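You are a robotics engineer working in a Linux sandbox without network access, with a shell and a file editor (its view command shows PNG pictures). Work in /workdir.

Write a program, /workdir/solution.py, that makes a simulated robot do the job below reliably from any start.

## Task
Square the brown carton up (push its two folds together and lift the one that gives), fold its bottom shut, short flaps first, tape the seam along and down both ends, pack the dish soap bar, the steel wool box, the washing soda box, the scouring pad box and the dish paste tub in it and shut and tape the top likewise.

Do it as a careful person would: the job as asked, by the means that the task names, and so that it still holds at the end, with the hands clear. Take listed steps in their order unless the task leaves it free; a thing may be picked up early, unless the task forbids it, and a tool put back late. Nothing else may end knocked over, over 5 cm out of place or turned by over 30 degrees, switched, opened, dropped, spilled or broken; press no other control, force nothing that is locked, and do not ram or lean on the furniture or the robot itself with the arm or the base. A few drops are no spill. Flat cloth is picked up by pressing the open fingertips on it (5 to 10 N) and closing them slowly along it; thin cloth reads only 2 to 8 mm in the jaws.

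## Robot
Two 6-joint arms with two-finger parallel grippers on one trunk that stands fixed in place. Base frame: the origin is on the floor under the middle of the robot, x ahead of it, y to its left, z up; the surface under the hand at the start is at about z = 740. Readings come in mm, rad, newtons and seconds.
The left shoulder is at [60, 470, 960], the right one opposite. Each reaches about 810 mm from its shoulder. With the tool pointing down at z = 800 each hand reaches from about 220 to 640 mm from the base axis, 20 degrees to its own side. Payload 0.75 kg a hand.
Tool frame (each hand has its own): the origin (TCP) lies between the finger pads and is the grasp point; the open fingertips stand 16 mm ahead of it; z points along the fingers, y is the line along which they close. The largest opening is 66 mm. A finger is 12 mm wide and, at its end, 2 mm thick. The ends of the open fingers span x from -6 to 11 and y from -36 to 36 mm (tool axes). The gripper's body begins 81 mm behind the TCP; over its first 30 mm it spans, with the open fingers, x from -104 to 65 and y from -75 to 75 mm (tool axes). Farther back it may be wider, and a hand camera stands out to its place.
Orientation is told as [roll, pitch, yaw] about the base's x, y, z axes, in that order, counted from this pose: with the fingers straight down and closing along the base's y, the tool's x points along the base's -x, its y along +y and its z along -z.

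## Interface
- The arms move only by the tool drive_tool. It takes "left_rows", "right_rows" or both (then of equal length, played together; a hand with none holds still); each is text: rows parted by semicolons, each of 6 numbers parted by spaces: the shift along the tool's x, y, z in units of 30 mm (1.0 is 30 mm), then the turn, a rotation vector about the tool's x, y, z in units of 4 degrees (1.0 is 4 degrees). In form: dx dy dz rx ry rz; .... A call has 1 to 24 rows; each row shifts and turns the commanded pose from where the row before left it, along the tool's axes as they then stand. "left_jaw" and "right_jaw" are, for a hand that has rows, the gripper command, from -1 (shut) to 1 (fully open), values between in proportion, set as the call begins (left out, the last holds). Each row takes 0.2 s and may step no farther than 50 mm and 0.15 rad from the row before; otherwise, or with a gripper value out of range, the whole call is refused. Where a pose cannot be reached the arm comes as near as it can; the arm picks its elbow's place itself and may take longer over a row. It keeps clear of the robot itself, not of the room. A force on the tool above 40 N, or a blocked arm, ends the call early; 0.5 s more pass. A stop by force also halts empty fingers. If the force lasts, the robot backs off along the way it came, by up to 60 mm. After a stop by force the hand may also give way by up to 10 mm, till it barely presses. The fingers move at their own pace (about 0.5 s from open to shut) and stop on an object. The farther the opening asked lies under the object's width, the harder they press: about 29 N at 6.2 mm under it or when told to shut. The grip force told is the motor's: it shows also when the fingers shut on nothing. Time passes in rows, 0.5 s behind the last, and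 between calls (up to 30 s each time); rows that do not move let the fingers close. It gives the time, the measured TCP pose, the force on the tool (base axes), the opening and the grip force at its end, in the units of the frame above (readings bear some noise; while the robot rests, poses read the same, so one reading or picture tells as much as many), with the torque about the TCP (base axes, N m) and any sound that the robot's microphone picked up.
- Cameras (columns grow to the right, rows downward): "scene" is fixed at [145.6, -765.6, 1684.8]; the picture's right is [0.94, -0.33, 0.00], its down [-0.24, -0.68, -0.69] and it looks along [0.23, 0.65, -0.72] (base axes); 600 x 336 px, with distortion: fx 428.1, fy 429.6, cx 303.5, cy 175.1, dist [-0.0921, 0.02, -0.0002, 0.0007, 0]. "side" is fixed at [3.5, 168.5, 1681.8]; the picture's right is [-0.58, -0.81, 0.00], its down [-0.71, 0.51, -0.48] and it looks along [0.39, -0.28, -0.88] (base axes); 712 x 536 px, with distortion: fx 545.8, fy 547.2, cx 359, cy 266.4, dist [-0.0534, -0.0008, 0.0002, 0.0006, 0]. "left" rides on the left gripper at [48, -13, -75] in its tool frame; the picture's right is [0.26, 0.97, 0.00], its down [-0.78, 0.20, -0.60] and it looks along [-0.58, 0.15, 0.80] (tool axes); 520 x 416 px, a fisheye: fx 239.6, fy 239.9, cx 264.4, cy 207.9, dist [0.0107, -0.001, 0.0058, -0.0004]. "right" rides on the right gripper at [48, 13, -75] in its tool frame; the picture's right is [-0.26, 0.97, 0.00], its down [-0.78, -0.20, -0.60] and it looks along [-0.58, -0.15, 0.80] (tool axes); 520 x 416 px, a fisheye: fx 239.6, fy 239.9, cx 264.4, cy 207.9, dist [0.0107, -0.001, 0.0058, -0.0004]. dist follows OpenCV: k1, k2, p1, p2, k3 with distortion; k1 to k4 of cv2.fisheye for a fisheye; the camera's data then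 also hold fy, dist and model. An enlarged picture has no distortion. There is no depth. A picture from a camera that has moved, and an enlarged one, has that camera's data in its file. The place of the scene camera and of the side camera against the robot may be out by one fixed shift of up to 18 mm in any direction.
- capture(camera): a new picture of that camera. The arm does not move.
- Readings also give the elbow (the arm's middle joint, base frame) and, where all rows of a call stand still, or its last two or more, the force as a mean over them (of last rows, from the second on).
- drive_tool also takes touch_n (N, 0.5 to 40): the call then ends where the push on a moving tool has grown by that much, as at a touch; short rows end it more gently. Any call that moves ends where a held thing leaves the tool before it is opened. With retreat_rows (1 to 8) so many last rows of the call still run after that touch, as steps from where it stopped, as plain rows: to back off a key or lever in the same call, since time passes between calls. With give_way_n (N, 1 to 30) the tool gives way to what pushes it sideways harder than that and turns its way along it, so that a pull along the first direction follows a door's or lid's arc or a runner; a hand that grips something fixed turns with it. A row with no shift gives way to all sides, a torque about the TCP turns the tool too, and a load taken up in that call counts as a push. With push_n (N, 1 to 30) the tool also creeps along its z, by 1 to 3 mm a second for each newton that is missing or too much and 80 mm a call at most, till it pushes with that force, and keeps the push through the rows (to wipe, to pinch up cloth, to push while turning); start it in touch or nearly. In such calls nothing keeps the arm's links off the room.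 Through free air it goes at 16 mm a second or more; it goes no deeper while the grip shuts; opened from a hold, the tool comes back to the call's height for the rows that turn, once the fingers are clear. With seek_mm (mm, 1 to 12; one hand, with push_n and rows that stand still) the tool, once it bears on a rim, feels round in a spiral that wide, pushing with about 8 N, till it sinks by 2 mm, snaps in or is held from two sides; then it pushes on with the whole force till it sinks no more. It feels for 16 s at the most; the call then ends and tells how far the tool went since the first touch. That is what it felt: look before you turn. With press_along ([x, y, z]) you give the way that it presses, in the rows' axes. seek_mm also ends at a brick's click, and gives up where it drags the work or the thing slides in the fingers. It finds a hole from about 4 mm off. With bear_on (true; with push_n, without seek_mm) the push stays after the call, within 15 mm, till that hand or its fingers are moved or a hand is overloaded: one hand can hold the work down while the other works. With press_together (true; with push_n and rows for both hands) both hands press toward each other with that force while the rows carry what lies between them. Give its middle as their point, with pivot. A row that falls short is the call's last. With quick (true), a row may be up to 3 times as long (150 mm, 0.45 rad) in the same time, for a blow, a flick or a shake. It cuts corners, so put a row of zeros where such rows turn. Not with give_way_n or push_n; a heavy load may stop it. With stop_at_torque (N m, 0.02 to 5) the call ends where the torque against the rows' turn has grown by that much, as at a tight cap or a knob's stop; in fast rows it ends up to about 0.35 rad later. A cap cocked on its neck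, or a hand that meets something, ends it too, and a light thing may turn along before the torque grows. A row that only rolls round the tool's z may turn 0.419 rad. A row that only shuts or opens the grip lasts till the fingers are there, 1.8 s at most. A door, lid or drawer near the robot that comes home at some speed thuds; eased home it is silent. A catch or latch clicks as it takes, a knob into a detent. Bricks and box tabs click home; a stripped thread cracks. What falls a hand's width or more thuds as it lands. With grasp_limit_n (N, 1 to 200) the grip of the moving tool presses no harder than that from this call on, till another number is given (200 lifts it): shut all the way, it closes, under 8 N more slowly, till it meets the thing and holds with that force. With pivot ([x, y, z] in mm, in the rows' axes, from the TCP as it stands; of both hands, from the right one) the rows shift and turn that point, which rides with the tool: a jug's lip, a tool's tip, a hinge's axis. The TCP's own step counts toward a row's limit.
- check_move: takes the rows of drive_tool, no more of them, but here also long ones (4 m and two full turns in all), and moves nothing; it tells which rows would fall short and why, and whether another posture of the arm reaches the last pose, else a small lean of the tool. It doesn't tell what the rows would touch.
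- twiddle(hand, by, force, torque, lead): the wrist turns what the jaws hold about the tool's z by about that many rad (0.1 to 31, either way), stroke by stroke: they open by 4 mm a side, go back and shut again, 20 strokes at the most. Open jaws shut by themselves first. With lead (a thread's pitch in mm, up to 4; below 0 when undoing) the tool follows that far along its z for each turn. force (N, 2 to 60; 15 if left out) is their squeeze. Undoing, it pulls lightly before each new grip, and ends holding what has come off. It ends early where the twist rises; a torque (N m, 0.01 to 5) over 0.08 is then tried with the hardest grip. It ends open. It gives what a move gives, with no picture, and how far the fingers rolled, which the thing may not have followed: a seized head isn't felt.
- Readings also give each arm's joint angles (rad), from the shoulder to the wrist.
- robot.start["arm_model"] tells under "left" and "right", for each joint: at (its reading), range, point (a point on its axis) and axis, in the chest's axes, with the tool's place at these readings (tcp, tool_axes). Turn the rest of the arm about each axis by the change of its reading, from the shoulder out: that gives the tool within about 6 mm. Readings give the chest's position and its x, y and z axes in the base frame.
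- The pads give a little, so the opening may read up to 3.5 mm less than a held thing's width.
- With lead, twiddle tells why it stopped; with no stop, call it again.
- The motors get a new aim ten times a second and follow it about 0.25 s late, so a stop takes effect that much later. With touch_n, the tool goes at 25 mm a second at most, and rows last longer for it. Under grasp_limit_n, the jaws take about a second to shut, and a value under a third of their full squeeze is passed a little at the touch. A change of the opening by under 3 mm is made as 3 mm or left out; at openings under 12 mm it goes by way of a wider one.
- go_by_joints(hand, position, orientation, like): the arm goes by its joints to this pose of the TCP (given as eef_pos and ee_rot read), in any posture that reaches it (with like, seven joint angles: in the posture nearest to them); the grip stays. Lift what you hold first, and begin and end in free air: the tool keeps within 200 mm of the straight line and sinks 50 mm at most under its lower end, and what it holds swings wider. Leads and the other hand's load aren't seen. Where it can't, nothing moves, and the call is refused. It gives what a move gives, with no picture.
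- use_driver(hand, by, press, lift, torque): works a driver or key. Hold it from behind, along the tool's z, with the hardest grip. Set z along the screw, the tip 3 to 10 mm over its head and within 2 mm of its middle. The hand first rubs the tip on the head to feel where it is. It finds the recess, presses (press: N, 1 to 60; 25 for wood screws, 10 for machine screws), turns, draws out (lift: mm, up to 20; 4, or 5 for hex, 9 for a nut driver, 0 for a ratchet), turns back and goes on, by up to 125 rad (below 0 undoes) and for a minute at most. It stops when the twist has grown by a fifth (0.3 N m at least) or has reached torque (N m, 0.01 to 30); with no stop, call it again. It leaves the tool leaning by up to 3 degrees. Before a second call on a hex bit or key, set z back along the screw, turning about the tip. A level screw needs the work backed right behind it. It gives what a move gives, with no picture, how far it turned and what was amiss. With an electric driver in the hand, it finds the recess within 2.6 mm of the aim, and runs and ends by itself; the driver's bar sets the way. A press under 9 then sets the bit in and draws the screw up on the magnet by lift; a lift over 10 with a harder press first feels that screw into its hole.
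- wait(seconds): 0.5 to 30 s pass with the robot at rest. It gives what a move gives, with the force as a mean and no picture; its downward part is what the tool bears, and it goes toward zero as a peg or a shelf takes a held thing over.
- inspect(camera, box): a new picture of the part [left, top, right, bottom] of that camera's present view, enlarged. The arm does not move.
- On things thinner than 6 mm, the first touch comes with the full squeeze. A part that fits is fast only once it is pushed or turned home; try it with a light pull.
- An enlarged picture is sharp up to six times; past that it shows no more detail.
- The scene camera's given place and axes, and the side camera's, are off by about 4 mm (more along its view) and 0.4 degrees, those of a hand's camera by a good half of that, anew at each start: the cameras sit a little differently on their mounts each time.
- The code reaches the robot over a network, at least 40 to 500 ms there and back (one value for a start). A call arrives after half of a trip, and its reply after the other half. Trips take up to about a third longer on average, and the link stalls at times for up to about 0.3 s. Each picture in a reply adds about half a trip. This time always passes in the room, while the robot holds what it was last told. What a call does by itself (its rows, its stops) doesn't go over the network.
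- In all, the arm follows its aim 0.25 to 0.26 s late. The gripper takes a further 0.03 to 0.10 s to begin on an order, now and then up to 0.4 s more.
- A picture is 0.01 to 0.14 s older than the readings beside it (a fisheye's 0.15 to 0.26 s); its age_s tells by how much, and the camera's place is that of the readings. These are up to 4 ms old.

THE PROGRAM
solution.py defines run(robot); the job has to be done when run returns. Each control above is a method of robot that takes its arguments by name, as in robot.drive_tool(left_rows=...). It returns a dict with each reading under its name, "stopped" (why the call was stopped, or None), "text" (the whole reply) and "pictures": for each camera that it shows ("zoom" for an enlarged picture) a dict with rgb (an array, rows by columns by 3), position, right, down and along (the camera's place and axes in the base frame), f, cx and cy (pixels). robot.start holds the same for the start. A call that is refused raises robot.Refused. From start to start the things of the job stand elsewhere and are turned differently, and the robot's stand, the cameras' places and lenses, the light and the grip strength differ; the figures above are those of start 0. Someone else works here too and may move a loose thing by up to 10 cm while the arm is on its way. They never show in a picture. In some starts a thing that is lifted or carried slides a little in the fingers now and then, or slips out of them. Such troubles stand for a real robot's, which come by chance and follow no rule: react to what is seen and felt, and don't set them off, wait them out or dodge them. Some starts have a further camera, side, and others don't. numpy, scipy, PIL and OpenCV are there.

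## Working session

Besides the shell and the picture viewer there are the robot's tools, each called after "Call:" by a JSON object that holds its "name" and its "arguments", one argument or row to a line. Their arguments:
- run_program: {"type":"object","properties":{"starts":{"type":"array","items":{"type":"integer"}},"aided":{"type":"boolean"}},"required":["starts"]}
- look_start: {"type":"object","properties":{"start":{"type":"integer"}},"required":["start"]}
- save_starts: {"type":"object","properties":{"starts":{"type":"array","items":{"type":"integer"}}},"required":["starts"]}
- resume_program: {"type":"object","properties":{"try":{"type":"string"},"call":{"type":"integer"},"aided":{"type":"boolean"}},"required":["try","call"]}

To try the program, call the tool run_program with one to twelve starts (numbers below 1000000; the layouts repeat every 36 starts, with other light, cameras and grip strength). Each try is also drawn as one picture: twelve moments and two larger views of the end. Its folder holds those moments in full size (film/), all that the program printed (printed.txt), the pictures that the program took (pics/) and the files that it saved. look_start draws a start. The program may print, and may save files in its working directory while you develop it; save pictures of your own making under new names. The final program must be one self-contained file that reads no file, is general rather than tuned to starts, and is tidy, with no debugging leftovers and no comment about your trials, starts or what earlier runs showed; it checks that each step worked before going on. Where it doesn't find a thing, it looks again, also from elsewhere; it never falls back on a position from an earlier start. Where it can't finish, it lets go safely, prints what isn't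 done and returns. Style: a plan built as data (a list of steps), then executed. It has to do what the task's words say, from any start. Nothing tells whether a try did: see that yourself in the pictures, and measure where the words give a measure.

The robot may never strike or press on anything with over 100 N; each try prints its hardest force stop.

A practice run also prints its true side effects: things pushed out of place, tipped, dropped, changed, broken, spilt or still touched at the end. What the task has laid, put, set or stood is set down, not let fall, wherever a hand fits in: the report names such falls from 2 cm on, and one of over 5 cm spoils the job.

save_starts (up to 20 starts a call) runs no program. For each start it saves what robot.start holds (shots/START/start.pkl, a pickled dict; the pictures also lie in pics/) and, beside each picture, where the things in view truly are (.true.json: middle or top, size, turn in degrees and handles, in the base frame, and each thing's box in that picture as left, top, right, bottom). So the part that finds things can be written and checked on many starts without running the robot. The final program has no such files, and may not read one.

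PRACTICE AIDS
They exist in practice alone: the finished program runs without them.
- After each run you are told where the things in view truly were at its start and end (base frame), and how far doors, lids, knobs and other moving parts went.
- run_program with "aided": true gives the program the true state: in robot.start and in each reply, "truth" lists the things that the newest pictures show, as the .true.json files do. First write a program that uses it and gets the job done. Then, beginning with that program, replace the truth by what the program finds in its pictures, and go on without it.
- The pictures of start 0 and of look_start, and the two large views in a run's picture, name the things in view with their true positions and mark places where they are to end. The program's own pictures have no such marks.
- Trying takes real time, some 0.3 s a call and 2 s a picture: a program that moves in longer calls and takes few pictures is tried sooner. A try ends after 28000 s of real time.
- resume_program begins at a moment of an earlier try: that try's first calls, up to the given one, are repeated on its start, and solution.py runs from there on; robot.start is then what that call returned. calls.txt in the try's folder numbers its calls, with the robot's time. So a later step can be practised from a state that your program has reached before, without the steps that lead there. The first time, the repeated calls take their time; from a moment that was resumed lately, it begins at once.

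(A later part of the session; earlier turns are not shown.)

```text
truly, at the start (base frame, mm): brown carton middle [344.0, 105.0, 742.0], turned -65.0 degrees; dish soap bar middle [293.0, -170.0, 755.0], turned -79.0 degrees; brown carton inside top [303.0, 86.0, 813.0], turned -65.0 degrees; steel wool box middle [377.0, -204.0, 760.0], turned -86.0 degrees; washing soda box middle [455.0, -193.0, 758.0], turned 77.0 degrees; scouring pad box middle [543.0, -201.0, 759.0], turned -87.0 degrees; dish paste tub middle [634.0, -155.0, 759.0], turned 177.0 degrees; folded blue t-shirt middle [411.0, -374.0, 770.0], turned -89.0 degrees; brown carton back bottom flap middle [323.0, -58.0, 751.0], turned to 0.0 degrees (shut 90.0, open 0.0); brown carton left wall middle [331.0, 132.0, 748.0], turned to 2.0 degrees (shut 90.0, open 0.0); folded cream t-shirt middle [417.0, -369.0, 750.0], turned -91.0 degrees; brown carton left bottom flap middle [256.0, 98.0, 748.0], turned to 0.0 degrees (shut 90.0, open 0.0); brown carton left top flap middle [406.0, 166.0, 748.0], turned to 0.0 degrees (shut 90.0, open 0.0); brown carton front bottom flap middle [265.0, 69.0, 742.0], turned to 0.0 degrees (shut 90.0, open 0.0); brown carton front top flap middle [422.0, 141.0, 742.0], turned to 0.0 degrees (shut 90.0, open 0.0); brown carton back wall middle [402.0, -22.0, 751.0], turned to 178.0 degrees (shut 90.0, open 0.0)
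truly, at the end (base frame, mm): brown carton middle [390.0, 59.0, 792.0], turned -45.0 degrees; dish soap bar middle [313.0, 57.0, 762.0], turned -135.0 degrees; brown carton inside top [340.0, 8.0, 748.0], turned -45.0 degrees; steel wool box middle [405.0, -32.0, 805.0], turned -133.0 degrees; washing soda box middle [361.0, 26.0, 761.0], turned 46.0 degrees; scouring pad box middle [395.0, -27.0, 766.0], turned -136.0 degrees; dish paste tub middle [359.0, 23.0, 798.0], turned -168.0 degrees; brown carton right top flap middle [388.0, -42.0, 839.0], turned to 90.0 degrees (shut 90.0, open 0.0); brown carton back top flap middle [319.0, -22.0, 843.0], turned to 90.1 degrees (shut 90.0, open 0.0); brown carton left top flap middle [296.0, 53.0, 839.0], turned to 90.0 degrees (shut 90.0, open 0.0); brown carton front top flap middle [365.0, 34.0, 843.0], turned to 90.3 degrees (shut 90.0, open 0.0); brown carton back wall middle [294.0, -47.0, 792.0], turned to 92.7 degrees (shut 90.0, open 0.0); brown carton right wall middle [414.0, -66.0, 792.0], turned to 87.3 degrees (shut 90.0, open 0.0); brown carton left wall middle [269.0, 77.0, 792.0], turned to 87.3 degrees (shut 90.0, open 0.0); folded blue t-shirt middle [411.0, -374.0, 770.0], turned -89.0 degrees; folded cream t-shirt middle [417.0, -369.0, 750.0], turned -91.0 degrees
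truly, parts that move: brown carton back bottom flap turns from 90 (shut) to 0 (open) degrees: 0 at the start, -9.5 to 90.4 on the way, 90 at the end; brown carton left wall turns from 90 (shut) to 0 (open) degrees: 2 at the start, 2 to 135 on the way, 87.3 at the end; brown carton left bottom flap turns from 90 (shut) to 0 (open) degrees: 0 at the start, 0 to 146.9 on the way, 89.7 at the end; brown carton left top flap turns from 90 (shut) to 0 (open) degrees: 0 at the start, 0 to 147.3 on the way, 90 at the end; brown carton front bottom flap turns from 90 (shut) to 0 (open) degrees: 0 at the start, 0 to 90.4 on the way, 90 at the end; brown carton front top flap turns from 90 (shut) to 0 (open) degrees: 0 at the start, -2.1 to 90.4 on the way, 90.3 at the end; brown carton back wall turns from 90 (shut) to 0 (open) degrees: 178 at the start, 45 to 178 on the way, 92.7 at the end; brown carton right bottom flap turns from 90 (shut) to 0 (open) degrees: -0 at the start, -0 to 147 on the way, 89.7 at the end
The carton is packed and taped.

start 5227: the program ran to its end; ended at 1202 s after 573 calls; force stops 0; side effects: none; picture: runs/086_start5227/film.png
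truly, at the start (base frame, mm): brown carton middle [385.0, 84.0, 742.0], turned -72.0 degrees; dish soap bar middle [308.0, -244.0, 755.0], turned -90.0 degrees; brown carton inside top [343.0, 70.0, 813.0], turned -72.0 degrees; steel wool box middle [384.0, -243.0, 760.0], turned -99.0 degrees; washing soda box middle [464.0, -240.0, 758.0], turned -98.0 degrees; scouring pad box middle [557.0, -216.0, 759.0], turned -57.0 degrees; dish paste tub middle [618.0, -367.0, 759.0], turned -3.0 degrees; brown carton left bottom flap middle [298.0, 87.0, 748.0], turned to 0.0 degrees (shut 90.0, open 0.0); brown carton front bottom flap middle [303.0, 57.0, 742.0], turned to 0.0 degrees (shut 90.0, open 0.0); brown carton left wall middle [376.0, 113.0, 748.0], turned to 2.0 degrees (shut 90.0, open 0.0); brown carton back bottom flap middle [347.0, -76.0, 751.0], turned to 0.0 degrees (shut 90.0, open 0.0); brown carton back wall middle [429.0, -49.0, 751.0], turned to 178.0 degrees (shut 90.0, open 0.0); brown carton left top flap middle [454.0, 139.0, 748.0], turned to 0.0 degrees (shut 90.0, open 0.0); brown carton right bottom flap middle [360.0, -103.0, 744.0], turned to -0.0 degrees (shut 90.0, open 0.0); brown carton front top flap middle [467.0, 111.0, 742.0], turned to 0.0 degrees (shut 90.0, open 0.0); brown carton right wall middle [438.0, -77.0, 744.0], turned to 2.0 degrees (shut 90.0, open 0.0)
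truly, at the end (base frame, mm): brown carton middle [390.0, 65.0, 792.0], turned -43.0 degrees; dish soap bar middle [317.0, 63.0, 762.0], turned -134.0 degrees; brown carton inside top [340.0, 13.0, 748.0], turned -43.0 degrees; steel wool box middle [408.0, -27.0, 805.0], turned -131.0 degrees; washing soda box middle [364.0, 32.0, 761.0], turned -133.0 degrees; scouring pad box middle [399.0, -21.0, 766.0], turned -136.0 degrees; dish paste tub middle [366.0, 33.0, 798.0], turned 34.0 degrees; brown carton right top flap middle [390.0, -36.0, 839.0], turned to 90.0 degrees (shut 90.0, open 0.0); brown carton back top flap middle [320.0, -18.0, 843.0], turned to 90.1 degrees (shut 90.0, open 0.0); brown carton left top flap middle [295.0, 57.0, 839.0], turned to 90.0 degrees (shut 90.0, open 0.0); brown carton front top flap middle [365.0, 39.0, 843.0], turned to 90.3 degrees (shut 90.0, open 0.0); brown carton right wall middle [417.0, -59.0, 792.0], turned to 87.3 degrees (shut 90.0, open 0.0); brown carton back wall middle [296.0, -43.0, 792.0], turned to 92.7 degrees (shut 90.0, open 0.0); brown carton left wall middle [268.0, 81.0, 792.0], turned to 87.3 degrees (shut 90.0, open 0.0); brown carton right bottom flap middle [390.0, -36.0, 745.0], turned to 89.7 degrees (shut 90.0, open 0.0); folded blue t-shirt middle [411.0, -424.0, 770.0], turned -89.0 degrees
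truly, parts that move: brown carton left bottom flap turns from 90 (shut) to 0 (open) degrees: 0 at the start, 0 to 147.5 on the way, 89.7 at the end; brown carton front bottom flap turns from 90 (shut) to 0 (open) degrees: 0 at the start, -1.4 to 90.4 on the way, 90 at the end; brown carton left wall turns from 90 (shut) to 0 (open) degrees: 2 at the start, 2 to 135 on the way, 87.3 at the end; brown carton back bottom flap turns from 90 (shut) to 0 (open) degrees: 0 at the start, -9.7 to 90.4 on the way, 90 at the end; brown carton back wall turns from 90 (shut) to 0 (open) degrees: 178 at the start, 45 to 178 on the way, 92.7 at the end; brown carton left top flap turns from 90 (shut) to 0 (open) degrees: 0 at the start, 0 to 147.6 on the way, 90 at the end; brown carton right bottom flap turns from 90 (shut) to 0 (open) degrees: -0 at the start, -0 to 147.3 on the way, 89.7 at the end; brown carton front top flap turns from 90 (shut) to 0 (open) degrees: 0 at the start, -1.3 to 90.4 on the way, 90.3 at the end
Could not pack the washing soda box between them: a move was stopped: stopped in row 6 (right hand): the held thing left the tool; the commanded pose is now the measured one
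Could not pack the washing soda box between them: a move was stopped: stopped in row 8 (right hand): the held thing left the tool; the commanded pose is now the measured one
The carton is packed and taped.

start 5268: the program ran to its end; ended at 1309 s after 629 calls; force stops 0; side effects: none; picture: runs/086_start5268/film.png
truly, at the start (base frame, mm): brown carton middle [424.0, 135.0, 742.0], turned -99.0 degrees; dish soap bar middle [334.0, -181.0, 755.0], turned -87.0 degrees; brown carton inside top [380.0, 143.0, 813.0], turned -99.0 degrees; steel wool box middle [425.0, -174.0, 760.0], turned -78.0 degrees; washing soda box middle [506.0, -178.0, 758.0], turned -106.0 degrees; scouring pad box middle [596.0, -193.0, 759.0], turned -105.0 degrees; dish paste tub middle [690.0, -268.0, 759.0], turned -3.0 degrees; brown carton left bottom flap middle [347.0, 178.0, 748.0], turned to 0.0 degrees (shut 90.0, open 0.0); brown carton front bottom flap middle [338.0, 149.0, 742.0], turned to 0.0 degrees (shut 90.0, open 0.0); brown carton left wall middle [429.0, 165.0, 748.0], turned to 2.0 degrees (shut 90.0, open 0.0); brown carton back bottom flap middle [316.0, 11.0, 751.0], turned to 0.0 degrees (shut 90.0, open 0.0); brown carton back wall middle [401.0, -3.0, 751.0], turned to 178.0 degrees (shut 90.0, open 0.0); brown carton right bottom flap middle [315.0, -19.0, 744.0], turned to -0.0 degrees (shut 90.0, open 0.0); brown carton right wall middle [397.0, -33.0, 744.0], turned to 2.0 degrees (shut 90.0, open 0.0); brown carton left top flap middle [510.0, 152.0, 748.0], turned to 0.0 degrees (shut 90.0, open 0.0); brown carton front top flap middle [509.0, 122.0, 742.0], turned to 0.0 degrees (shut 90.0, open 0.0)
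truly, at the end (base frame, mm): brown carton middle [394.0, 66.0, 792.0], turned -44.0 degrees; dish soap bar middle [324.0, 65.0, 762.0], turned -135.0 degrees; brown carton inside top [344.0, 15.0, 748.0], turned -44.0 degrees; steel wool box middle [412.0, -26.0, 805.0], turned -132.0 degrees; washing soda box middle [368.0, 34.0, 761.0], turned -135.0 degrees; scouring pad box middle [401.0, -22.0, 766.0], turned -133.0 degrees; dish paste tub middle [368.0, 30.0, 798.0], turned 25.0 degrees; brown carton right top flap middle [393.0, -35.0, 839.0], turned to 90.0 degrees (shut 90.0, open 0.0); brown carton back top flap middle [323.0, -15.0, 843.0], turned to 90.1 degrees (shut 90.0, open 0.0); brown carton left top flap middle [300.0, 60.0, 839.0], turned to 90.0 degrees (shut 90.0, open 0.0); brown carton back wall middle [298.0, -41.0, 792.0], turned to 92.6 degrees (shut 90.0, open 0.0); brown carton front top flap middle [369.0, 41.0, 843.0], turned to 90.3 degrees (shut 90.0, open 0.0); brown carton right wall middle [419.0, -58.0, 792.0], turned to 87.4 degrees (shut 90.0, open 0.0); brown carton left wall middle [273.0, 84.0, 792.0], turned to 87.4 degrees (shut 90.0, open 0.0); folded blue t-shirt middle [461.0, -374.0, 770.0], turned -89.0 degrees; brown carton right bottom flap middle [393.0, -35.0, 745.0], turned to 89.7 degrees (shut 90.0, open 0.0)
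truly, parts that move: brown carton left bottom flap turns from 90 (shut) to 0 (open) degrees: 0 at the start, 0 to 147.1 on the way, 89.7 at the end; brown carton front bottom flap turns from 90 (shut) to 0 (open) degrees: 0 at the start, -1.5 to 90.4 on the way, 90 at the end; brown carton left wall turns from 90 (shut) to 0 (open) degrees: 2 at the start, 2 to 135 on the way, 87.4 at the end; brown carton back bottom flap turns from 90 (shut) to 0 (open) degrees: 0 at the start, -7.8 to 90.4 on the way, 90 at the end; brown carton back wall turns from 90 (shut) to 0 (open) degrees: 178 at the start, 45 to 178 on the way, 92.6 at the end; brown carton right bottom flap turns from 90 (shut) to 0 (open) degrees: -0 at the start, -0 to 147.4 on the way, 89.7 at the end; brown carton right wall turns from 90 (shut) to 0 (open) degrees: 2 at the start, 2 to 135 on the way, 87.4 at the end; brown carton left top flap turns from 90 (shut) to 0 (open) degrees: 0 at the start, 0 to 147.1 on the way, 90 at the end
Could not pack the dish paste tub on the washing soda: a move was stopped: stopped in row 6 (right hand): the held thing left the tool; the commanded pose is now the measured one
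The carton is packed and taped.

start 5308: the program ran to its end; ended at 1238 s after 581 calls; force stops 0; side effects: none; picture: runs/086_start5308/film.png
truly, at the start (base frame, mm): dish soap bar middle [294.0, -199.0, 755.0], turned -95.0 degrees; brown carton inside top [329.0, 127.0, 813.0], turned -76.0 degrees; steel wool box middle [365.0, -161.0, 760.0], turned -89.0 degrees; washing soda box middle [458.0, -165.0, 758.0], turned -79.0 degrees; scouring pad box middle [614.0, -173.0, 759.0], turned -87.0 degrees; dish paste tub middle [629.0, -341.0, 759.0], turned -95.0 degrees; brown carton right bottom flap middle [332.0, -47.0, 744.0], turned to -0.0 degrees (shut 90.0, open 0.0); folded blue t-shirt middle [411.0, -374.0, 770.0], turned -89.0 degrees; brown carton right wall middle [412.0, -28.0, 744.0], turned to 2.0 degrees (shut 90.0, open 0.0); brown carton back bottom flap middle [321.0, -19.0, 751.0], turned to 0.0 degrees (shut 90.0, open 0.0); folded cream t-shirt middle [417.0, -369.0, 750.0], turned -91.0 degrees; brown carton back wall middle [405.0, 2.0, 751.0], turned to 178.0 degrees (shut 90.0, open 0.0); brown carton right top flap middle [492.0, -8.0, 744.0], turned to -0.0 degrees (shut 90.0, open 0.0); brown carton left bottom flap middle [285.0, 147.0, 748.0], turned to 0.0 degrees (shut 90.0, open 0.0); brown carton front bottom flap middle [288.0, 117.0, 742.0], turned to 0.0 degrees (shut 90.0, open 0.0); brown carton back top flap middle [489.0, 22.0, 751.0], turned to 0.0 degrees (shut 90.0, open 0.0)
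truly, at the end (base frame, mm): brown carton middle [389.0, 67.0, 792.0], turned -43.0 degrees; dish soap bar middle [315.0, 67.0, 762.0], turned -136.0 degrees; steel wool box middle [409.0, -24.0, 805.0], turned -131.0 degrees; washing soda box middle [364.0, 33.0, 761.0], turned -133.0 degrees; scouring pad box middle [395.0, -19.0, 766.0], turned -133.0 degrees; dish paste tub middle [363.0, 31.0, 798.0], turned -61.0 degrees; brown carton right top flap middle [389.0, -33.0, 839.0], turned to 90.0 degrees (shut 90.0, open 0.0); brown carton back top flap middle [319.0, -15.0, 843.0], turned to 90.1 degrees (shut 90.0, open 0.0); brown carton left top flap middle [294.0, 59.0, 839.0], turned to 90.0 degrees (shut 90.0, open 0.0); brown carton front top flap middle [365.0, 41.0, 843.0], turned to 90.3 degrees (shut 90.0, open 0.0); brown carton right wall middle [416.0, -56.0, 792.0], turned to 88.0 degrees (shut 90.0, open 0.0); brown carton back wall middle [294.0, -41.0, 792.0], turned to 92.0 degrees (shut 90.0, open 0.0); brown carton left wall middle [267.0, 83.0, 792.0], turned to 88.0 degrees (shut 90.0, open 0.0); folded blue t-shirt middle [411.0, -374.0, 770.0], turned -89.0 degrees; folded cream t-shirt middle [417.0, -369.0, 750.0], turned -91.0 degrees; brown carton back bottom flap middle [319.0, -15.0, 742.0], turned to 90.0 degrees (shut 90.0, open 0.0)
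truly, parts that move: brown carton right bottom flap turns from 90 (shut) to 0 (open) degrees: -0 at the start, -0 to 147.2 on the way, 89.7 at the end; brown carton right wall turns from 90 (shut) to 0 (open) degrees: 2 at the start, 2 to 135 on the way, 88 at the end; brown carton back bottom flap turns from 90 (shut) to 0 (open) degrees: 0 at the start, -6.7 to 90.4 on the way, 90 at the end; brown carton back wall turns from 90 (shut) to 0 (open) degrees: 178 at the start, 45 to 178 on the way, 92 at the end; brown carton right top flap turns from 90 (shut) to 0 (open) degrees: -0 at the start, -0 to 104.2 on the way, 90 at the end; brown carton left bottom flap turns from 90 (shut) to 0 (open) degrees: 0 at the start, 0 to 147 on the way, 89.7 at the end; brown carton front bottom flap turns from 90 (shut) to 0 (open) degrees: 0 at the start, -1.5 to 90.4 on the way, 90 at the end; brown carton back top flap turns from 90 (shut) to 0 (open) degrees: 0 at the start, -0.4 to 90.4 on the way, 90.1 at the end
The carton is packed and taped.

start 5361: the program ran to its end; ended at 1239 s after 600 calls; force stops 0; side effects: none; picture: runs/086_start5361/film.png
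truly, at the start (base frame, mm): brown carton middle [421.0, 199.0, 742.0], turned -97.0 degrees; dish soap bar middle [324.0, -163.0, 755.0], turned -15.0 degrees; brown carton inside top [377.0, 204.0, 813.0], turned -97.0 degrees; steel wool box middle [427.0, -92.0, 760.0], turned -101.0 degrees; washing soda box middle [639.0, -277.0, 758.0], turned -90.0 degrees; scouring pad box middle [518.0, -123.0, 759.0], turned 8.0 degrees; dish paste tub middle [634.0, -165.0, 759.0], turned -170.0 degrees; brown carton back bottom flap middle [319.0, 70.0, 751.0], turned to 0.0 degrees (shut 90.0, open 0.0); brown carton front bottom flap middle [336.0, 209.0, 742.0], turned to 0.0 degrees (shut 90.0, open 0.0); brown carton left bottom flap middle [343.0, 239.0, 748.0], turned to 0.0 degrees (shut 90.0, open 0.0); brown carton back wall middle [405.0, 60.0, 751.0], turned to 178.0 degrees (shut 90.0, open 0.0); brown carton left wall middle [425.0, 229.0, 748.0], turned to 2.0 degrees (shut 90.0, open 0.0); brown carton back top flap middle [491.0, 50.0, 751.0], turned to 0.0 degrees (shut 90.0, open 0.0); brown carton front top flap middle [507.0, 189.0, 742.0], turned to 0.0 degrees (shut 90.0, open 0.0); brown carton left top flap middle [507.0, 219.0, 748.0], turned to 0.0 degrees (shut 90.0, open 0.0); brown carton right top flap middle [483.0, 21.0, 744.0], turned to -0.0 degrees (shut 90.0, open 0.0)
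truly, at the end (base frame, mm): brown carton middle [394.0, 61.0, 792.0], turned -44.0 degrees; dish soap bar middle [322.0, 55.0, 762.0], turned 41.0 degrees; steel wool box middle [409.0, -32.0, 805.0], turned -134.0 degrees; washing soda box middle [369.0, 23.0, 761.0], turned -131.0 degrees; scouring pad box middle [402.0, -30.0, 766.0], turned 45.0 degrees; dish paste tub middle [363.0, 27.0, 798.0], turned -157.0 degrees; brown carton right top flap middle [392.0, -39.0, 839.0], turned to 90.0 degrees (shut 90.0, open 0.0); brown carton back top flap middle [321.0, -20.0, 843.0], turned to 90.1 degrees (shut 90.0, open 0.0); brown carton left top flap middle [298.0, 54.0, 839.0], turned to 90.0 degrees (shut 90.0, open 0.0); brown carton back wall middle [297.0, -45.0, 792.0], turned to 91.9 degrees (shut 90.0, open 0.0); brown carton right wall middle [418.0, -64.0, 792.0], turned to 88.1 degrees (shut 90.0, open 0.0); brown carton front top flap middle [369.0, 35.0, 843.0], turned to 90.3 degrees (shut 90.0, open 0.0); brown carton left wall middle [272.0, 79.0, 792.0], turned to 88.1 degrees (shut 90.0, open 0.0); folded blue t-shirt middle [461.0, -324.0, 770.0], turned -89.0 degrees; folded cream t-shirt middle [467.0, -319.0, 750.0], turned -91.0 degrees; brown carton back bottom flap middle [321.0, -20.0, 742.0], turned to 90.0 degrees (shut 90.0, open 0.0)
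truly, parts that move: brown carton back bottom flap turns from 90 (shut) to 0 (open) degrees: 0 at the start, -6.2 to 90.4 on the way, 90 at the end; brown carton front bottom flap turns from 90 (shut) to 0 (open) degrees: 0 at the start, -1.5 to 90.4 on the way, 90 at the end; brown carton left bottom flap turns from 90 (shut) to 0 (open) degrees: 0 at the start, 0 to 146.9 on the way, 89.7 at the end; brown carton back wall turns from 90 (shut) to 0 (open) degrees: 178 at the start, 45 to 178 on the way, 91.9 at the end; brown carton left wall turns from 90 (shut) to 0 (open) degrees: 2 at the start, 2 to 135 on the way, 88.1 at the end; brown carton back top flap turns from 90 (shut) to 0 (open) degrees: 0 at the start, -0.1 to 90.5 on the way, 90.1 at the end; brown carton front top flap turns from 90 (shut) to 0 (open) degrees: 0 at the start, -0.7 to 90.4 on the way, 90.3 at the end; brown carton left top flap turns from 90 (shut) to 0 (open) degrees: 0 at the start, -3.2 to 147.1 on the way, 90 at the end
The carton is packed and taped.

start 5368: the program ran to its end; ended at 1222 s after 574 calls; force stops 0; side effects: none; picture: runs/086_start5368/film.png
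truly, at the start (base frame, mm): brown carton middle [331.0, 3.0, 742.0], turned -67.0 degrees; dish soap bar middle [287.0, -303.0, 755.0], turned -93.0 degrees; brown carton inside top [290.0, -14.0, 813.0], turned -67.0 degrees; steel wool box middle [367.0, -307.0, 760.0], turned -88.0 degrees; washing soda box middle [455.0, -281.0, 758.0], turned -94.0 degrees; scouring pad box middle [537.0, -305.0, 759.0], turned -91.0 degrees; dish paste tub middle [617.0, -327.0, 759.0], turned 61.0 degrees; brown carton left bottom flap middle [243.0, -1.0, 748.0], turned to 0.0 degrees (shut 90.0, open 0.0); brown carton left wall middle [319.0, 31.0, 748.0], turned to 2.0 degrees (shut 90.0, open 0.0); brown carton front bottom flap middle [251.0, -30.0, 742.0], turned to 0.0 degrees (shut 90.0, open 0.0); folded blue t-shirt middle [411.0, -474.0, 770.0], turned -89.0 degrees; brown carton left top flap middle [395.0, 63.0, 748.0], turned to 0.0 degrees (shut 90.0, open 0.0); folded cream t-shirt middle [417.0, -469.0, 750.0], turned -91.0 degrees; brown carton front top flap middle [411.0, 36.0, 742.0], turned to 0.0 degrees (shut 90.0, open 0.0); brown carton back wall middle [385.0, -126.0, 751.0], turned to 178.0 degrees (shut 90.0, open 0.0); brown carton back bottom flap middle [305.0, -159.0, 751.0], turned to 0.0 degrees (shut 90.0, open 0.0)
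truly, at the end (base frame, mm): brown carton middle [397.0, 67.0, 792.0], turned -43.0 degrees; dish soap bar middle [328.0, 63.0, 762.0], turned -135.0 degrees; brown carton inside top [348.0, 15.0, 748.0], turned -43.0 degrees; steel wool box middle [416.0, -25.0, 805.0], turned -131.0 degrees; washing soda box middle [372.0, 34.0, 761.0], turned -134.0 degrees; scouring pad box middle [406.0, -19.0, 766.0], turned -132.0 degrees; dish paste tub middle [371.0, 33.0, 798.0], turned 94.0 degrees; brown carton right top flap middle [397.0, -34.0, 839.0], turned to 90.0 degrees (shut 90.0, open 0.0); brown carton back top flap middle [327.0, -16.0, 843.0], turned to 90.1 degrees (shut 90.0, open 0.0); brown carton left top flap middle [303.0, 59.0, 839.0], turned to 90.0 degrees (shut 90.0, open 0.0); brown carton right wall middle [424.0, -57.0, 792.0], turned to 87.4 degrees (shut 90.0, open 0.0); brown carton back wall middle [303.0, -42.0, 792.0], turned to 92.6 degrees (shut 90.0, open 0.0); brown carton front top flap middle [372.0, 41.0, 843.0], turned to 90.3 degrees (shut 90.0, open 0.0); brown carton left wall middle [275.0, 82.0, 792.0], turned to 87.4 degrees (shut 90.0, open 0.0); brown carton right bottom flap middle [397.0, -34.0, 745.0], turned to 89.7 degrees (shut 90.0, open 0.0); brown carton back bottom flap middle [327.0, -16.0, 742.0], turned to 90.0 degrees (shut 90.0, open 0.0)
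truly, parts that move: brown carton left bottom flap turns from 90 (shut) to 0 (open) degrees: 0 at the start, 0 to 147.7 on the way, 89.7 at the end; brown carton left wall turns from 90 (shut) to 0 (open) degrees: 2 at the start, 2 to 135 on the way, 87.4 at the end; brown carton front bottom flap turns from 90 (shut) to 0 (open) degrees: 0 at the start, 0 to 90.5 on the way, 90 at the end; brown carton left top flap turns from 90 (shut) to 0 (open) degrees: 0 at the start, 0 to 148 on the way, 90 at the end; brown carton front top flap turns from 90 (shut) to 0 (open) degrees: 0 at the start, -0.9 to 90.4 on the way, 90.3 at the end; brown carton back wall turns from 90 (shut) to 0 (open) degrees: 178 at the start, 45 to 178 on the way, 92.6 at the end; brown carton back bottom flap turns from 90 (shut) to 0 (open) degrees: 0 at the start, -8.9 to 90.4 on the way, 90 at the end; brown carton right bottom flap turns from 90 (shut) to 0 (open) degrees: -0 at the start, -0 to 147.5 on the way, 89.7 at the end
Could not take the tape gun for the top: a move was stopped: stopped in row 11 (right hand): the held thing left the tool; the commanded pose is now the measured one
The carton is packed and taped.

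start 5426: the program ran to its end; ended at 1022 s after 515 calls; force stops 0; side effects: none; picture: runs/086_start5426/film.png
truly, at the start (base frame, mm): dish soap bar middle [294.0, -205.0, 755.0], turned -88.0 degrees; brown carton inside top [346.0, 120.0, 813.0], turned -90.0 degrees; steel wool box middle [375.0, -205.0, 760.0], turned -92.0 degrees; washing soda box middle [456.0, -205.0, 758.0], turned -89.0 degrees; scouring pad box middle [537.0, -205.0, 759.0], turned -91.0 degrees; dish paste tub middle [656.0, -283.0, 759.0], turned -178.0 degrees; brown carton left wall middle [391.0, 150.0, 748.0], turned to 2.0 degrees (shut 90.0, open 0.0); brown carton left top flap middle [473.0, 150.0, 748.0], turned to 0.0 degrees (shut 90.0, open 0.0); brown carton left bottom flap middle [309.0, 150.0, 748.0], turned to 0.0 degrees (shut 90.0, open 0.0); brown carton front top flap middle [477.0, 120.0, 742.0], turned to 0.0 degrees (shut 90.0, open 0.0); brown carton front bottom flap middle [305.0, 120.0, 742.0], turned to 0.0 degrees (shut 90.0, open 0.0); brown carton back wall middle [391.0, -20.0, 751.0], turned to 178.0 degrees (shut 90.0, open 0.0); brown carton back top flap middle [477.0, -20.0, 751.0], turned to 0.0 degrees (shut 90.0, open 0.0); brown carton back bottom flap middle [305.0, -20.0, 751.0], turned to 0.0 degrees (shut 90.0, open 0.0); brown carton right wall middle [391.0, -50.0, 744.0], turned to 2.0 degrees (shut 90.0, open 0.0); brown carton right top flap middle [473.0, -50.0, 744.0], turned to -0.0 degrees (shut 90.0, open 0.0)
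truly, at the end (base frame, mm): brown carton middle [389.0, 62.0, 792.0], turned -44.0 degrees; dish soap bar middle [316.0, 63.0, 762.0], turned -136.0 degrees; brown carton inside top [339.0, 10.0, 748.0], turned -44.0 degrees; steel wool box middle [406.0, -30.0, 805.0], turned -132.0 degrees; washing soda box middle [365.0, 32.0, 761.0], turned -134.0 degrees; scouring pad box middle [394.0, -25.0, 766.0], turned -134.0 degrees; dish paste tub middle [362.0, 29.0, 798.0], turned -149.0 degrees; brown carton right top flap middle [387.0, -39.0, 839.0], turned to 90.0 degrees (shut 90.0, open 0.0); brown carton back top flap middle [318.0, -20.0, 843.0], turned to 90.1 degrees (shut 90.0, open 0.0); brown carton left top flap middle [295.0, 56.0, 839.0], turned to 90.0 degrees (shut 90.0, open 0.0); brown carton right wall middle [414.0, -63.0, 792.0], turned to 87.3 degrees (shut 90.0, open 0.0); brown carton back wall middle [293.0, -45.0, 792.0], turned to 92.7 degrees (shut 90.0, open 0.0); brown carton front top flap middle [364.0, 36.0, 843.0], turned to 90.3 degrees (shut 90.0, open 0.0); folded blue t-shirt middle [411.0, -374.0, 770.0], turned -89.0 degrees; brown carton left wall middle [268.0, 79.0, 792.0], turned to 87.3 degrees (shut 90.0, open 0.0); folded cream t-shirt middle [417.0, -369.0, 750.0], turned -91.0 degrees
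truly, parts that move: brown carton left wall turns from 90 (shut) to 0 (open) degrees: 2 at the start, 2 to 135 on the way, 87.3 at the end; brown carton left top flap turns from 90 (shut) to 0 (open) degrees: 0 at the start, 0 to 147.8 on the way, 90 at the end; brown carton left bottom flap turns from 90 (shut) to 0 (open) degrees: 0 at the start, 0 to 146.8 on the way, 89.7 at the end; brown carton front top flap turns from 90 (shut) to 0 (open) degrees: 0 at the start, -1 to 90.4 on the way, 90.3 at the end; brown carton front bottom flap turns from 90 (shut) to 0 (open) degrees: 0 at the start, -1.5 to 90.4 on the way, 90 at the end; brown carton back wall turns from 90 (shut) to 0 (open) degrees: 178 at the start, 45 to 178 on the way, 92.7 at the end; brown carton back top flap turns from 90 (shut) to 0 (open) degrees: 0 at the start, -0.1 to 90.4 on the way, 90.1 at the end; brown carton back bottom flap turns from 90 (shut) to 0 (open) degrees: 0 at the start, -7.5 to 90.4 on the way, 90 at the end
The carton is packed and taped.
```

```bash
cd /workdir; python3 endview.py 086; python3 mont.py v/a.png 4 0.6 $(ls runs/086_start5105/pics/*_left.png runs/086_start5105/pics/*_right.png | sort -t/ -k4 | head -12); grep -n -A45 'def survey' src/g_eyes.py; grep -n -A20 '^def slide_box' src/m_job.py; sed -n '/^def turn_over/,/^def /p' src/m_job.py; cat src/f_calibrate.py
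```

```text
5023 [324]
5062 [335, 629]
5105 []
5140 [279, 578]
5171 [236, 532]
5184 [328, 617]
5227 [263, 611]
5268 [330, 657]
5308 [322, 610]
5361 [320, 625]
5368 [271, 598]
5426 [250, 550]
46:    def survey(self):
47-        """Look at the flat carton and the gun from many sides, to learn how the arms truly stand. Gives both."""
48-        arms = self.rig.arms
49-        for target in (WORK_AREA, WORK_AREA + 40 * X, WORK_AREA + 50 * Y):
50-            views = self.from_aside(HANDS)
51-            for hand in HANDS:
52-                views += self.look(hand, target, ALL_ROUND) + self.look(hand, GUN_AREA, ((25, 45, 250), (0, 50, 330)))
53-                self.rig.park(hand)
54-            flat = search(views[2:6:2], lying_carton(2), "card", vec(*target[:2], 90), 180, range(-45, 46, 9), 20)[0]
55-            (flat,), _ = calibrate(views, arms, [(lying_carton(2), "card", flat)], rough=True)
56-            gun = search(views, lying_gun(), "red", vec(*GUN_AREA[:2], 90), 220, (-20, -10, 0, 10, 20), 10)[0]
57-            poses, agreeing = calibrate(views, arms, [(lying_carton(2), "card", flat), (lying_gun(), "red", gun)], rough=False)
58-            if agreeing > 0.65:
59-                bare = bare_table(views)
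60-                self.table_near, self.table_left = MAP[bare.sum(1) > 25, 0, 0].min(), MAP[0, bare.sum(0) > 50, 1].max()
61-                self.note("survey", views, flat, gun, poses, agreeing, self.table_near, self.table_left)
62-                return [Spot(pose[:2], pose[2]) for pose in poses]
63-        raise Trouble("the flat carton and the tape gun were not found")
64-
65-    def fit(self, views, model, colours, guess, spreads, span, turns):
66-        """Fit a model, whose first three values are its pose, to the views. Gives how well it fits (0 to 1), and the values."""
67-        pose, step = guess[:3], max(7, span / 7)
68-        for reach, angles in ((span, turns), (1.5 * step, turns / 3)):
69-            pose = search(views, model(*guess[3:]), colours, pose, reach, np.linspace(-angles, angles, 7), step)[0]
70-            step = 5
71-        values, share, count = refine(views, lambda values: placed(model(*values[3:]), values[:3]), colours,
72-                                      np.r_[pose, guess[3:]], np.r_[20, 20, 10, spreads])
73-        self.note("fit", views, values, share, count)
74-        return share * (count > 40), values
75-
76-    def find(self, name, views, hands, above, model, colours, guess, variants=((),), spreads=()):
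77-        """Find a thing near the guess in the views; failing that farther off, and then from elsewhere."""
78-        for stances in ((), ((20, 55, 330), (-25, 62, 340))):
79-            for hand in hands if stances else ():
80-                views = views[:len(views) * (hand != hands[0])] + self.look(hand, guess.at(0, 0, 790), stances, above)
81-                self.rig.park(hand)
82-            for span, turns in ((35, 9), (130, 30), (130, 70))[:3 if stances else 2]:
83-                best = 0, None
84-                for variant in variants:
85-                    if best[0] < 0.85:
86-                        fit = self.fit(views, model, colours, vec(*guess.centre[:2], guess.yaw, *variant), spreads, span, turns)
87-                        best = max(best, fit, key=lambda pair: pair[0])
88-                if best[0] > 0.65:
89-                    return Spot(best[1][:2], best[1][2]), best[1][3:]
90-        raise Trouble(f"the {name} was not found")
91-
67:def slide_box(job, goal, top, newtons):
68-    """Slide the carton to the goal under a fingertip of each hand."""
69-    rig, start = job.rig, job.box
70-
71-    def press(share, lift, force=0):
72-        def stage(side):
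73-            here, ahead = (start.toward(goal, part).at(side * 88, 0, top + lift) for part in (share, share + 0.1))
74-            drag = 0.35 * capped(ahead - here, 1) * (share > 0)
75-            out = start.toward(goal, 0.5).at(side * 88, 0, 0) - at_height(rig.arms[HANDS[side < 0]].shoulder, 0)
76-            near = np.interp(np.linalg.norm(out), [380, 500], [1, 0])
77-            return way(here, pointing(side * (35 * near - 50), 60 + 22 * near), force * (drag - Z))
78-        return stage
79-
80-    rig.both(press(0, 120), press(0, 25), jaws={"left": 0, "right": 0})
81-    rig.both(press(0, 2), press(0, -2, newtons), step=10, hold=1)
82-    rig.both(*[press(share, -2, newtons) for share in np.linspace(0.1, 1, 6)], step=10, hold=2)
83-    short = {hand: at_height(capped(rig.lag(hand), 12), 0) for hand in HANDS}
84-    rig.move(*[[shifted(rig.aim(hand), -short[hand])] for hand in HANDS], step=5, hold=1)
85-    rig.both(press(1, 10), press(1, 60), step=20)
86-
87-
def turn_over(job):
    """Squeeze the end walls between the fingertips, lift the carton and roll it half a turn."""
    rig, goal = job.rig, job.station(90, 370)
    slide_shut_box(job, goal)
    start = job.box

    def squeezing(share, lift, gap=-2, newtons=10):
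        spot = start.toward(goal, share)

        def stage(side):
            R = on_edge(spot.yaw, 30)
            if side > 0:
                R = pointing(spot.yaw - 180, 0) @ about_z(np.radians(90 + 180 * share))
            return way(spot.at(side * (HALF_LENGTH + gap), 0, 828 + lift), R, -side * newtons * spot.along)
        return stage

    def carry(*stages, **options):
        rig.both(*stages, **options)
        job.note("carried")
        require((rig.tip("left") - rig.tip("right")) @ start.along > 2 * HALF_LENGTH - 20, "the carton is not between the hands")

    rig.both(squeezing(0, 130, 40, 0), squeezing(0, 0, 15, 0), jaws={"left": 50, "right": 0})
    rig.settle(*HANDS)
    carry(squeezing(0, 0, 2, 0), squeezing(0, 0), step=5, hold=1)
    carry(squeezing(0, 40), step=10)
    carry(*[squeezing(share, 40) for share in np.linspace(0.1, 1, 10)], hold=3)
    rig.both(squeezing(1, 8), squeezing(1, -2), step=6, hold=1)
    job.hinge, job.box, job.flaps, job.taped = ON_BOTTOM, goal, UPRIGHT, False
    rig.both(squeezing(1, 0, 10, 0), squeezing(1, 20, 40, 0), squeezing(1, 150, 60, 0), step=20)
    job.see_box(goal, UPRIGHT)


def calibrate(views, arms, things, rough):
    """Find the errors of the arms that make all views agree on the things, each (shape, colours, pose).

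    Gives their poses, and the least share of a thing's edge points that agree.
    """
    def unpack(values):
        for hand, errors in zip(HANDS, values[:34].reshape(2, 17)):
            arms[hand].set_errors(errors)
        for view in views:
            view.locate()
        return [placed(shape, pose) for (shape, _, _), pose in zip(things, values[34:].reshape(-1, 3))]

    def errors(values):
        corners = [corners_of(bodies) for bodies in unpack(values)]
        return np.concatenate([misses(view, corners[k], matches) for view, k, matches, _ in matched])

    def roughly(view, shape, colours, pose):
        pose, score = search([view], shape, colours, pose, 63, (-8, -4, 0, 4, 8), 7)
        return [part[:999 * (score > 0.2)] for part in match(view, placed(shape, pose), colours, 10)[0]]

    poses = np.concatenate([pose for _, _, pose in things])
    values, prior = np.r_[arms["left"].errors, arms["right"].errors, poses], np.r_[np.zeros(34), poses]
    scales = np.r_[np.tile(ARM_ERRORS, 2), np.tile([50, 50, 10], len(things))]
    if rough:
        matched = [(view, k, roughly(view, *thing), 0) for view in views for k, thing in enumerate(things)]
        values = adjust(errors, values, scales, 5, prior)
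    for reach in (10, 5) if rough else (10, 5, 3):
        matched = [(view, k, *match(view, bodies, things[k][1], reach)) for k, bodies in enumerate(unpack(values)) for view in views]
        values = adjust(errors, values, scales, reach / 3, prior)
    tally = np.zeros((len(things), 2))
    corners = [corners_of(bodies) for bodies in unpack(values)]
    for view, k, matches, count in matched:
        tally[k] += (abs(misses(view, corners[k], matches)) < 2.5).sum(), count + 1
    return values[34:].reshape(-1, 3), (tally[:, 0] / tally[:, 1]).min()


def bare_table(views):
    """Which points of the table's map show its bare top in most of the views."""
    shares = np.ma.masked_invalid([view.share("table", MAP) for view in views])
    return np.ma.median(shares, axis=0).filled(0) > 0.5


def blurred(image):
    return cv2.GaussianBlur(image, (0, 0), 0.7)


def label_match(image, good, yaw):
    """How well the good's label, turned so, matches at each place of a top view with pixels of 3 mm."""
    x, y = np.meshgrid(np.arange(-51, 52, 3.0), np.arange(-51, 52, 3.0))
    outside, colour = good.label(x * cos(yaw) + y * sin(yaw), y * cos(yaw) - x * sin(yaw))
    window = (outside < 4 * (good.is_round or (good.ink == good.ground).all())).astype(np.float32)
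    pattern = blurred((shades(colour) - shades(TABLE_COLOUR)) * (outside < 0)[..., None])
    pattern = ((pattern - pattern[window > 0].mean(0) / 2) * window[..., None]).astype(np.float32)
    sums = cv2.filter2D(image, -1, window)[17:-17, 17:-17]
    level = sums / window.sum() / 2
    power = cv2.matchTemplate((image ** 2).sum(2), window, cv2.TM_CCORR) - 1.5 * (level * sums).sum(2)
    product = cv2.matchTemplate(image, pattern, cv2.TM_CCORR) - level @ pattern.sum((0, 1))
    return product / np.sqrt((abs(power) + 0.5) * (pattern ** 2).sum())


def spot_good(views, good, middle, span, others):
    """The pose within the span of the middle at which the good's label and outline fit best, and how well (0 to 1)."""
    xs, ys = (np.arange(m - span - 51, m + span + 52, 3.0) for m in middle[:2])
    grid = np.stack(np.meshgrid(xs, ys, TABLE + good.size[2]), -1)[:, :, 0]
    layers = np.array([view.shades_at(grid) for view in views])
    for view, layer in zip(views, layers):
        layer[struck(others, view.eye, grid.reshape(-1, 3), 1).reshape(grid.shape[:2])] = np.nan
    image = blurred(np.ma.median(np.ma.masked_invalid(layers), axis=0).filled(0).astype(np.float32))
    scores = np.array([label_match(image, good, yaw) for yaw in range(0, 360, 10)])
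    fits, grid = [], grid[17:-17, 17:-17]
    scores[:, covered(others, grid)] = -1
    for _ in range(2 + span // 35):
        turned, row, column = np.unravel_index(scores.argmax(), scores.shape)
        place = grid[row, column]
        nearest = sorted(views, key=lambda view: np.linalg.norm(view.eye - place))[:4]
        pose, share, count = refine(nearest, lambda values: placed(good.shape(), values), "not table",
                                    vec(*place[:2], 10 * turned), vec(4, 4, 6), others)
        fits.append(((2 * scores.max() + share * min(1, count / 40)) / 3, *pose))
        scores[:, np.linalg.norm(grid - place, axis=2) < 35] = -1
    return vec(*max(fits)[1:]), max(fits)[0]
```

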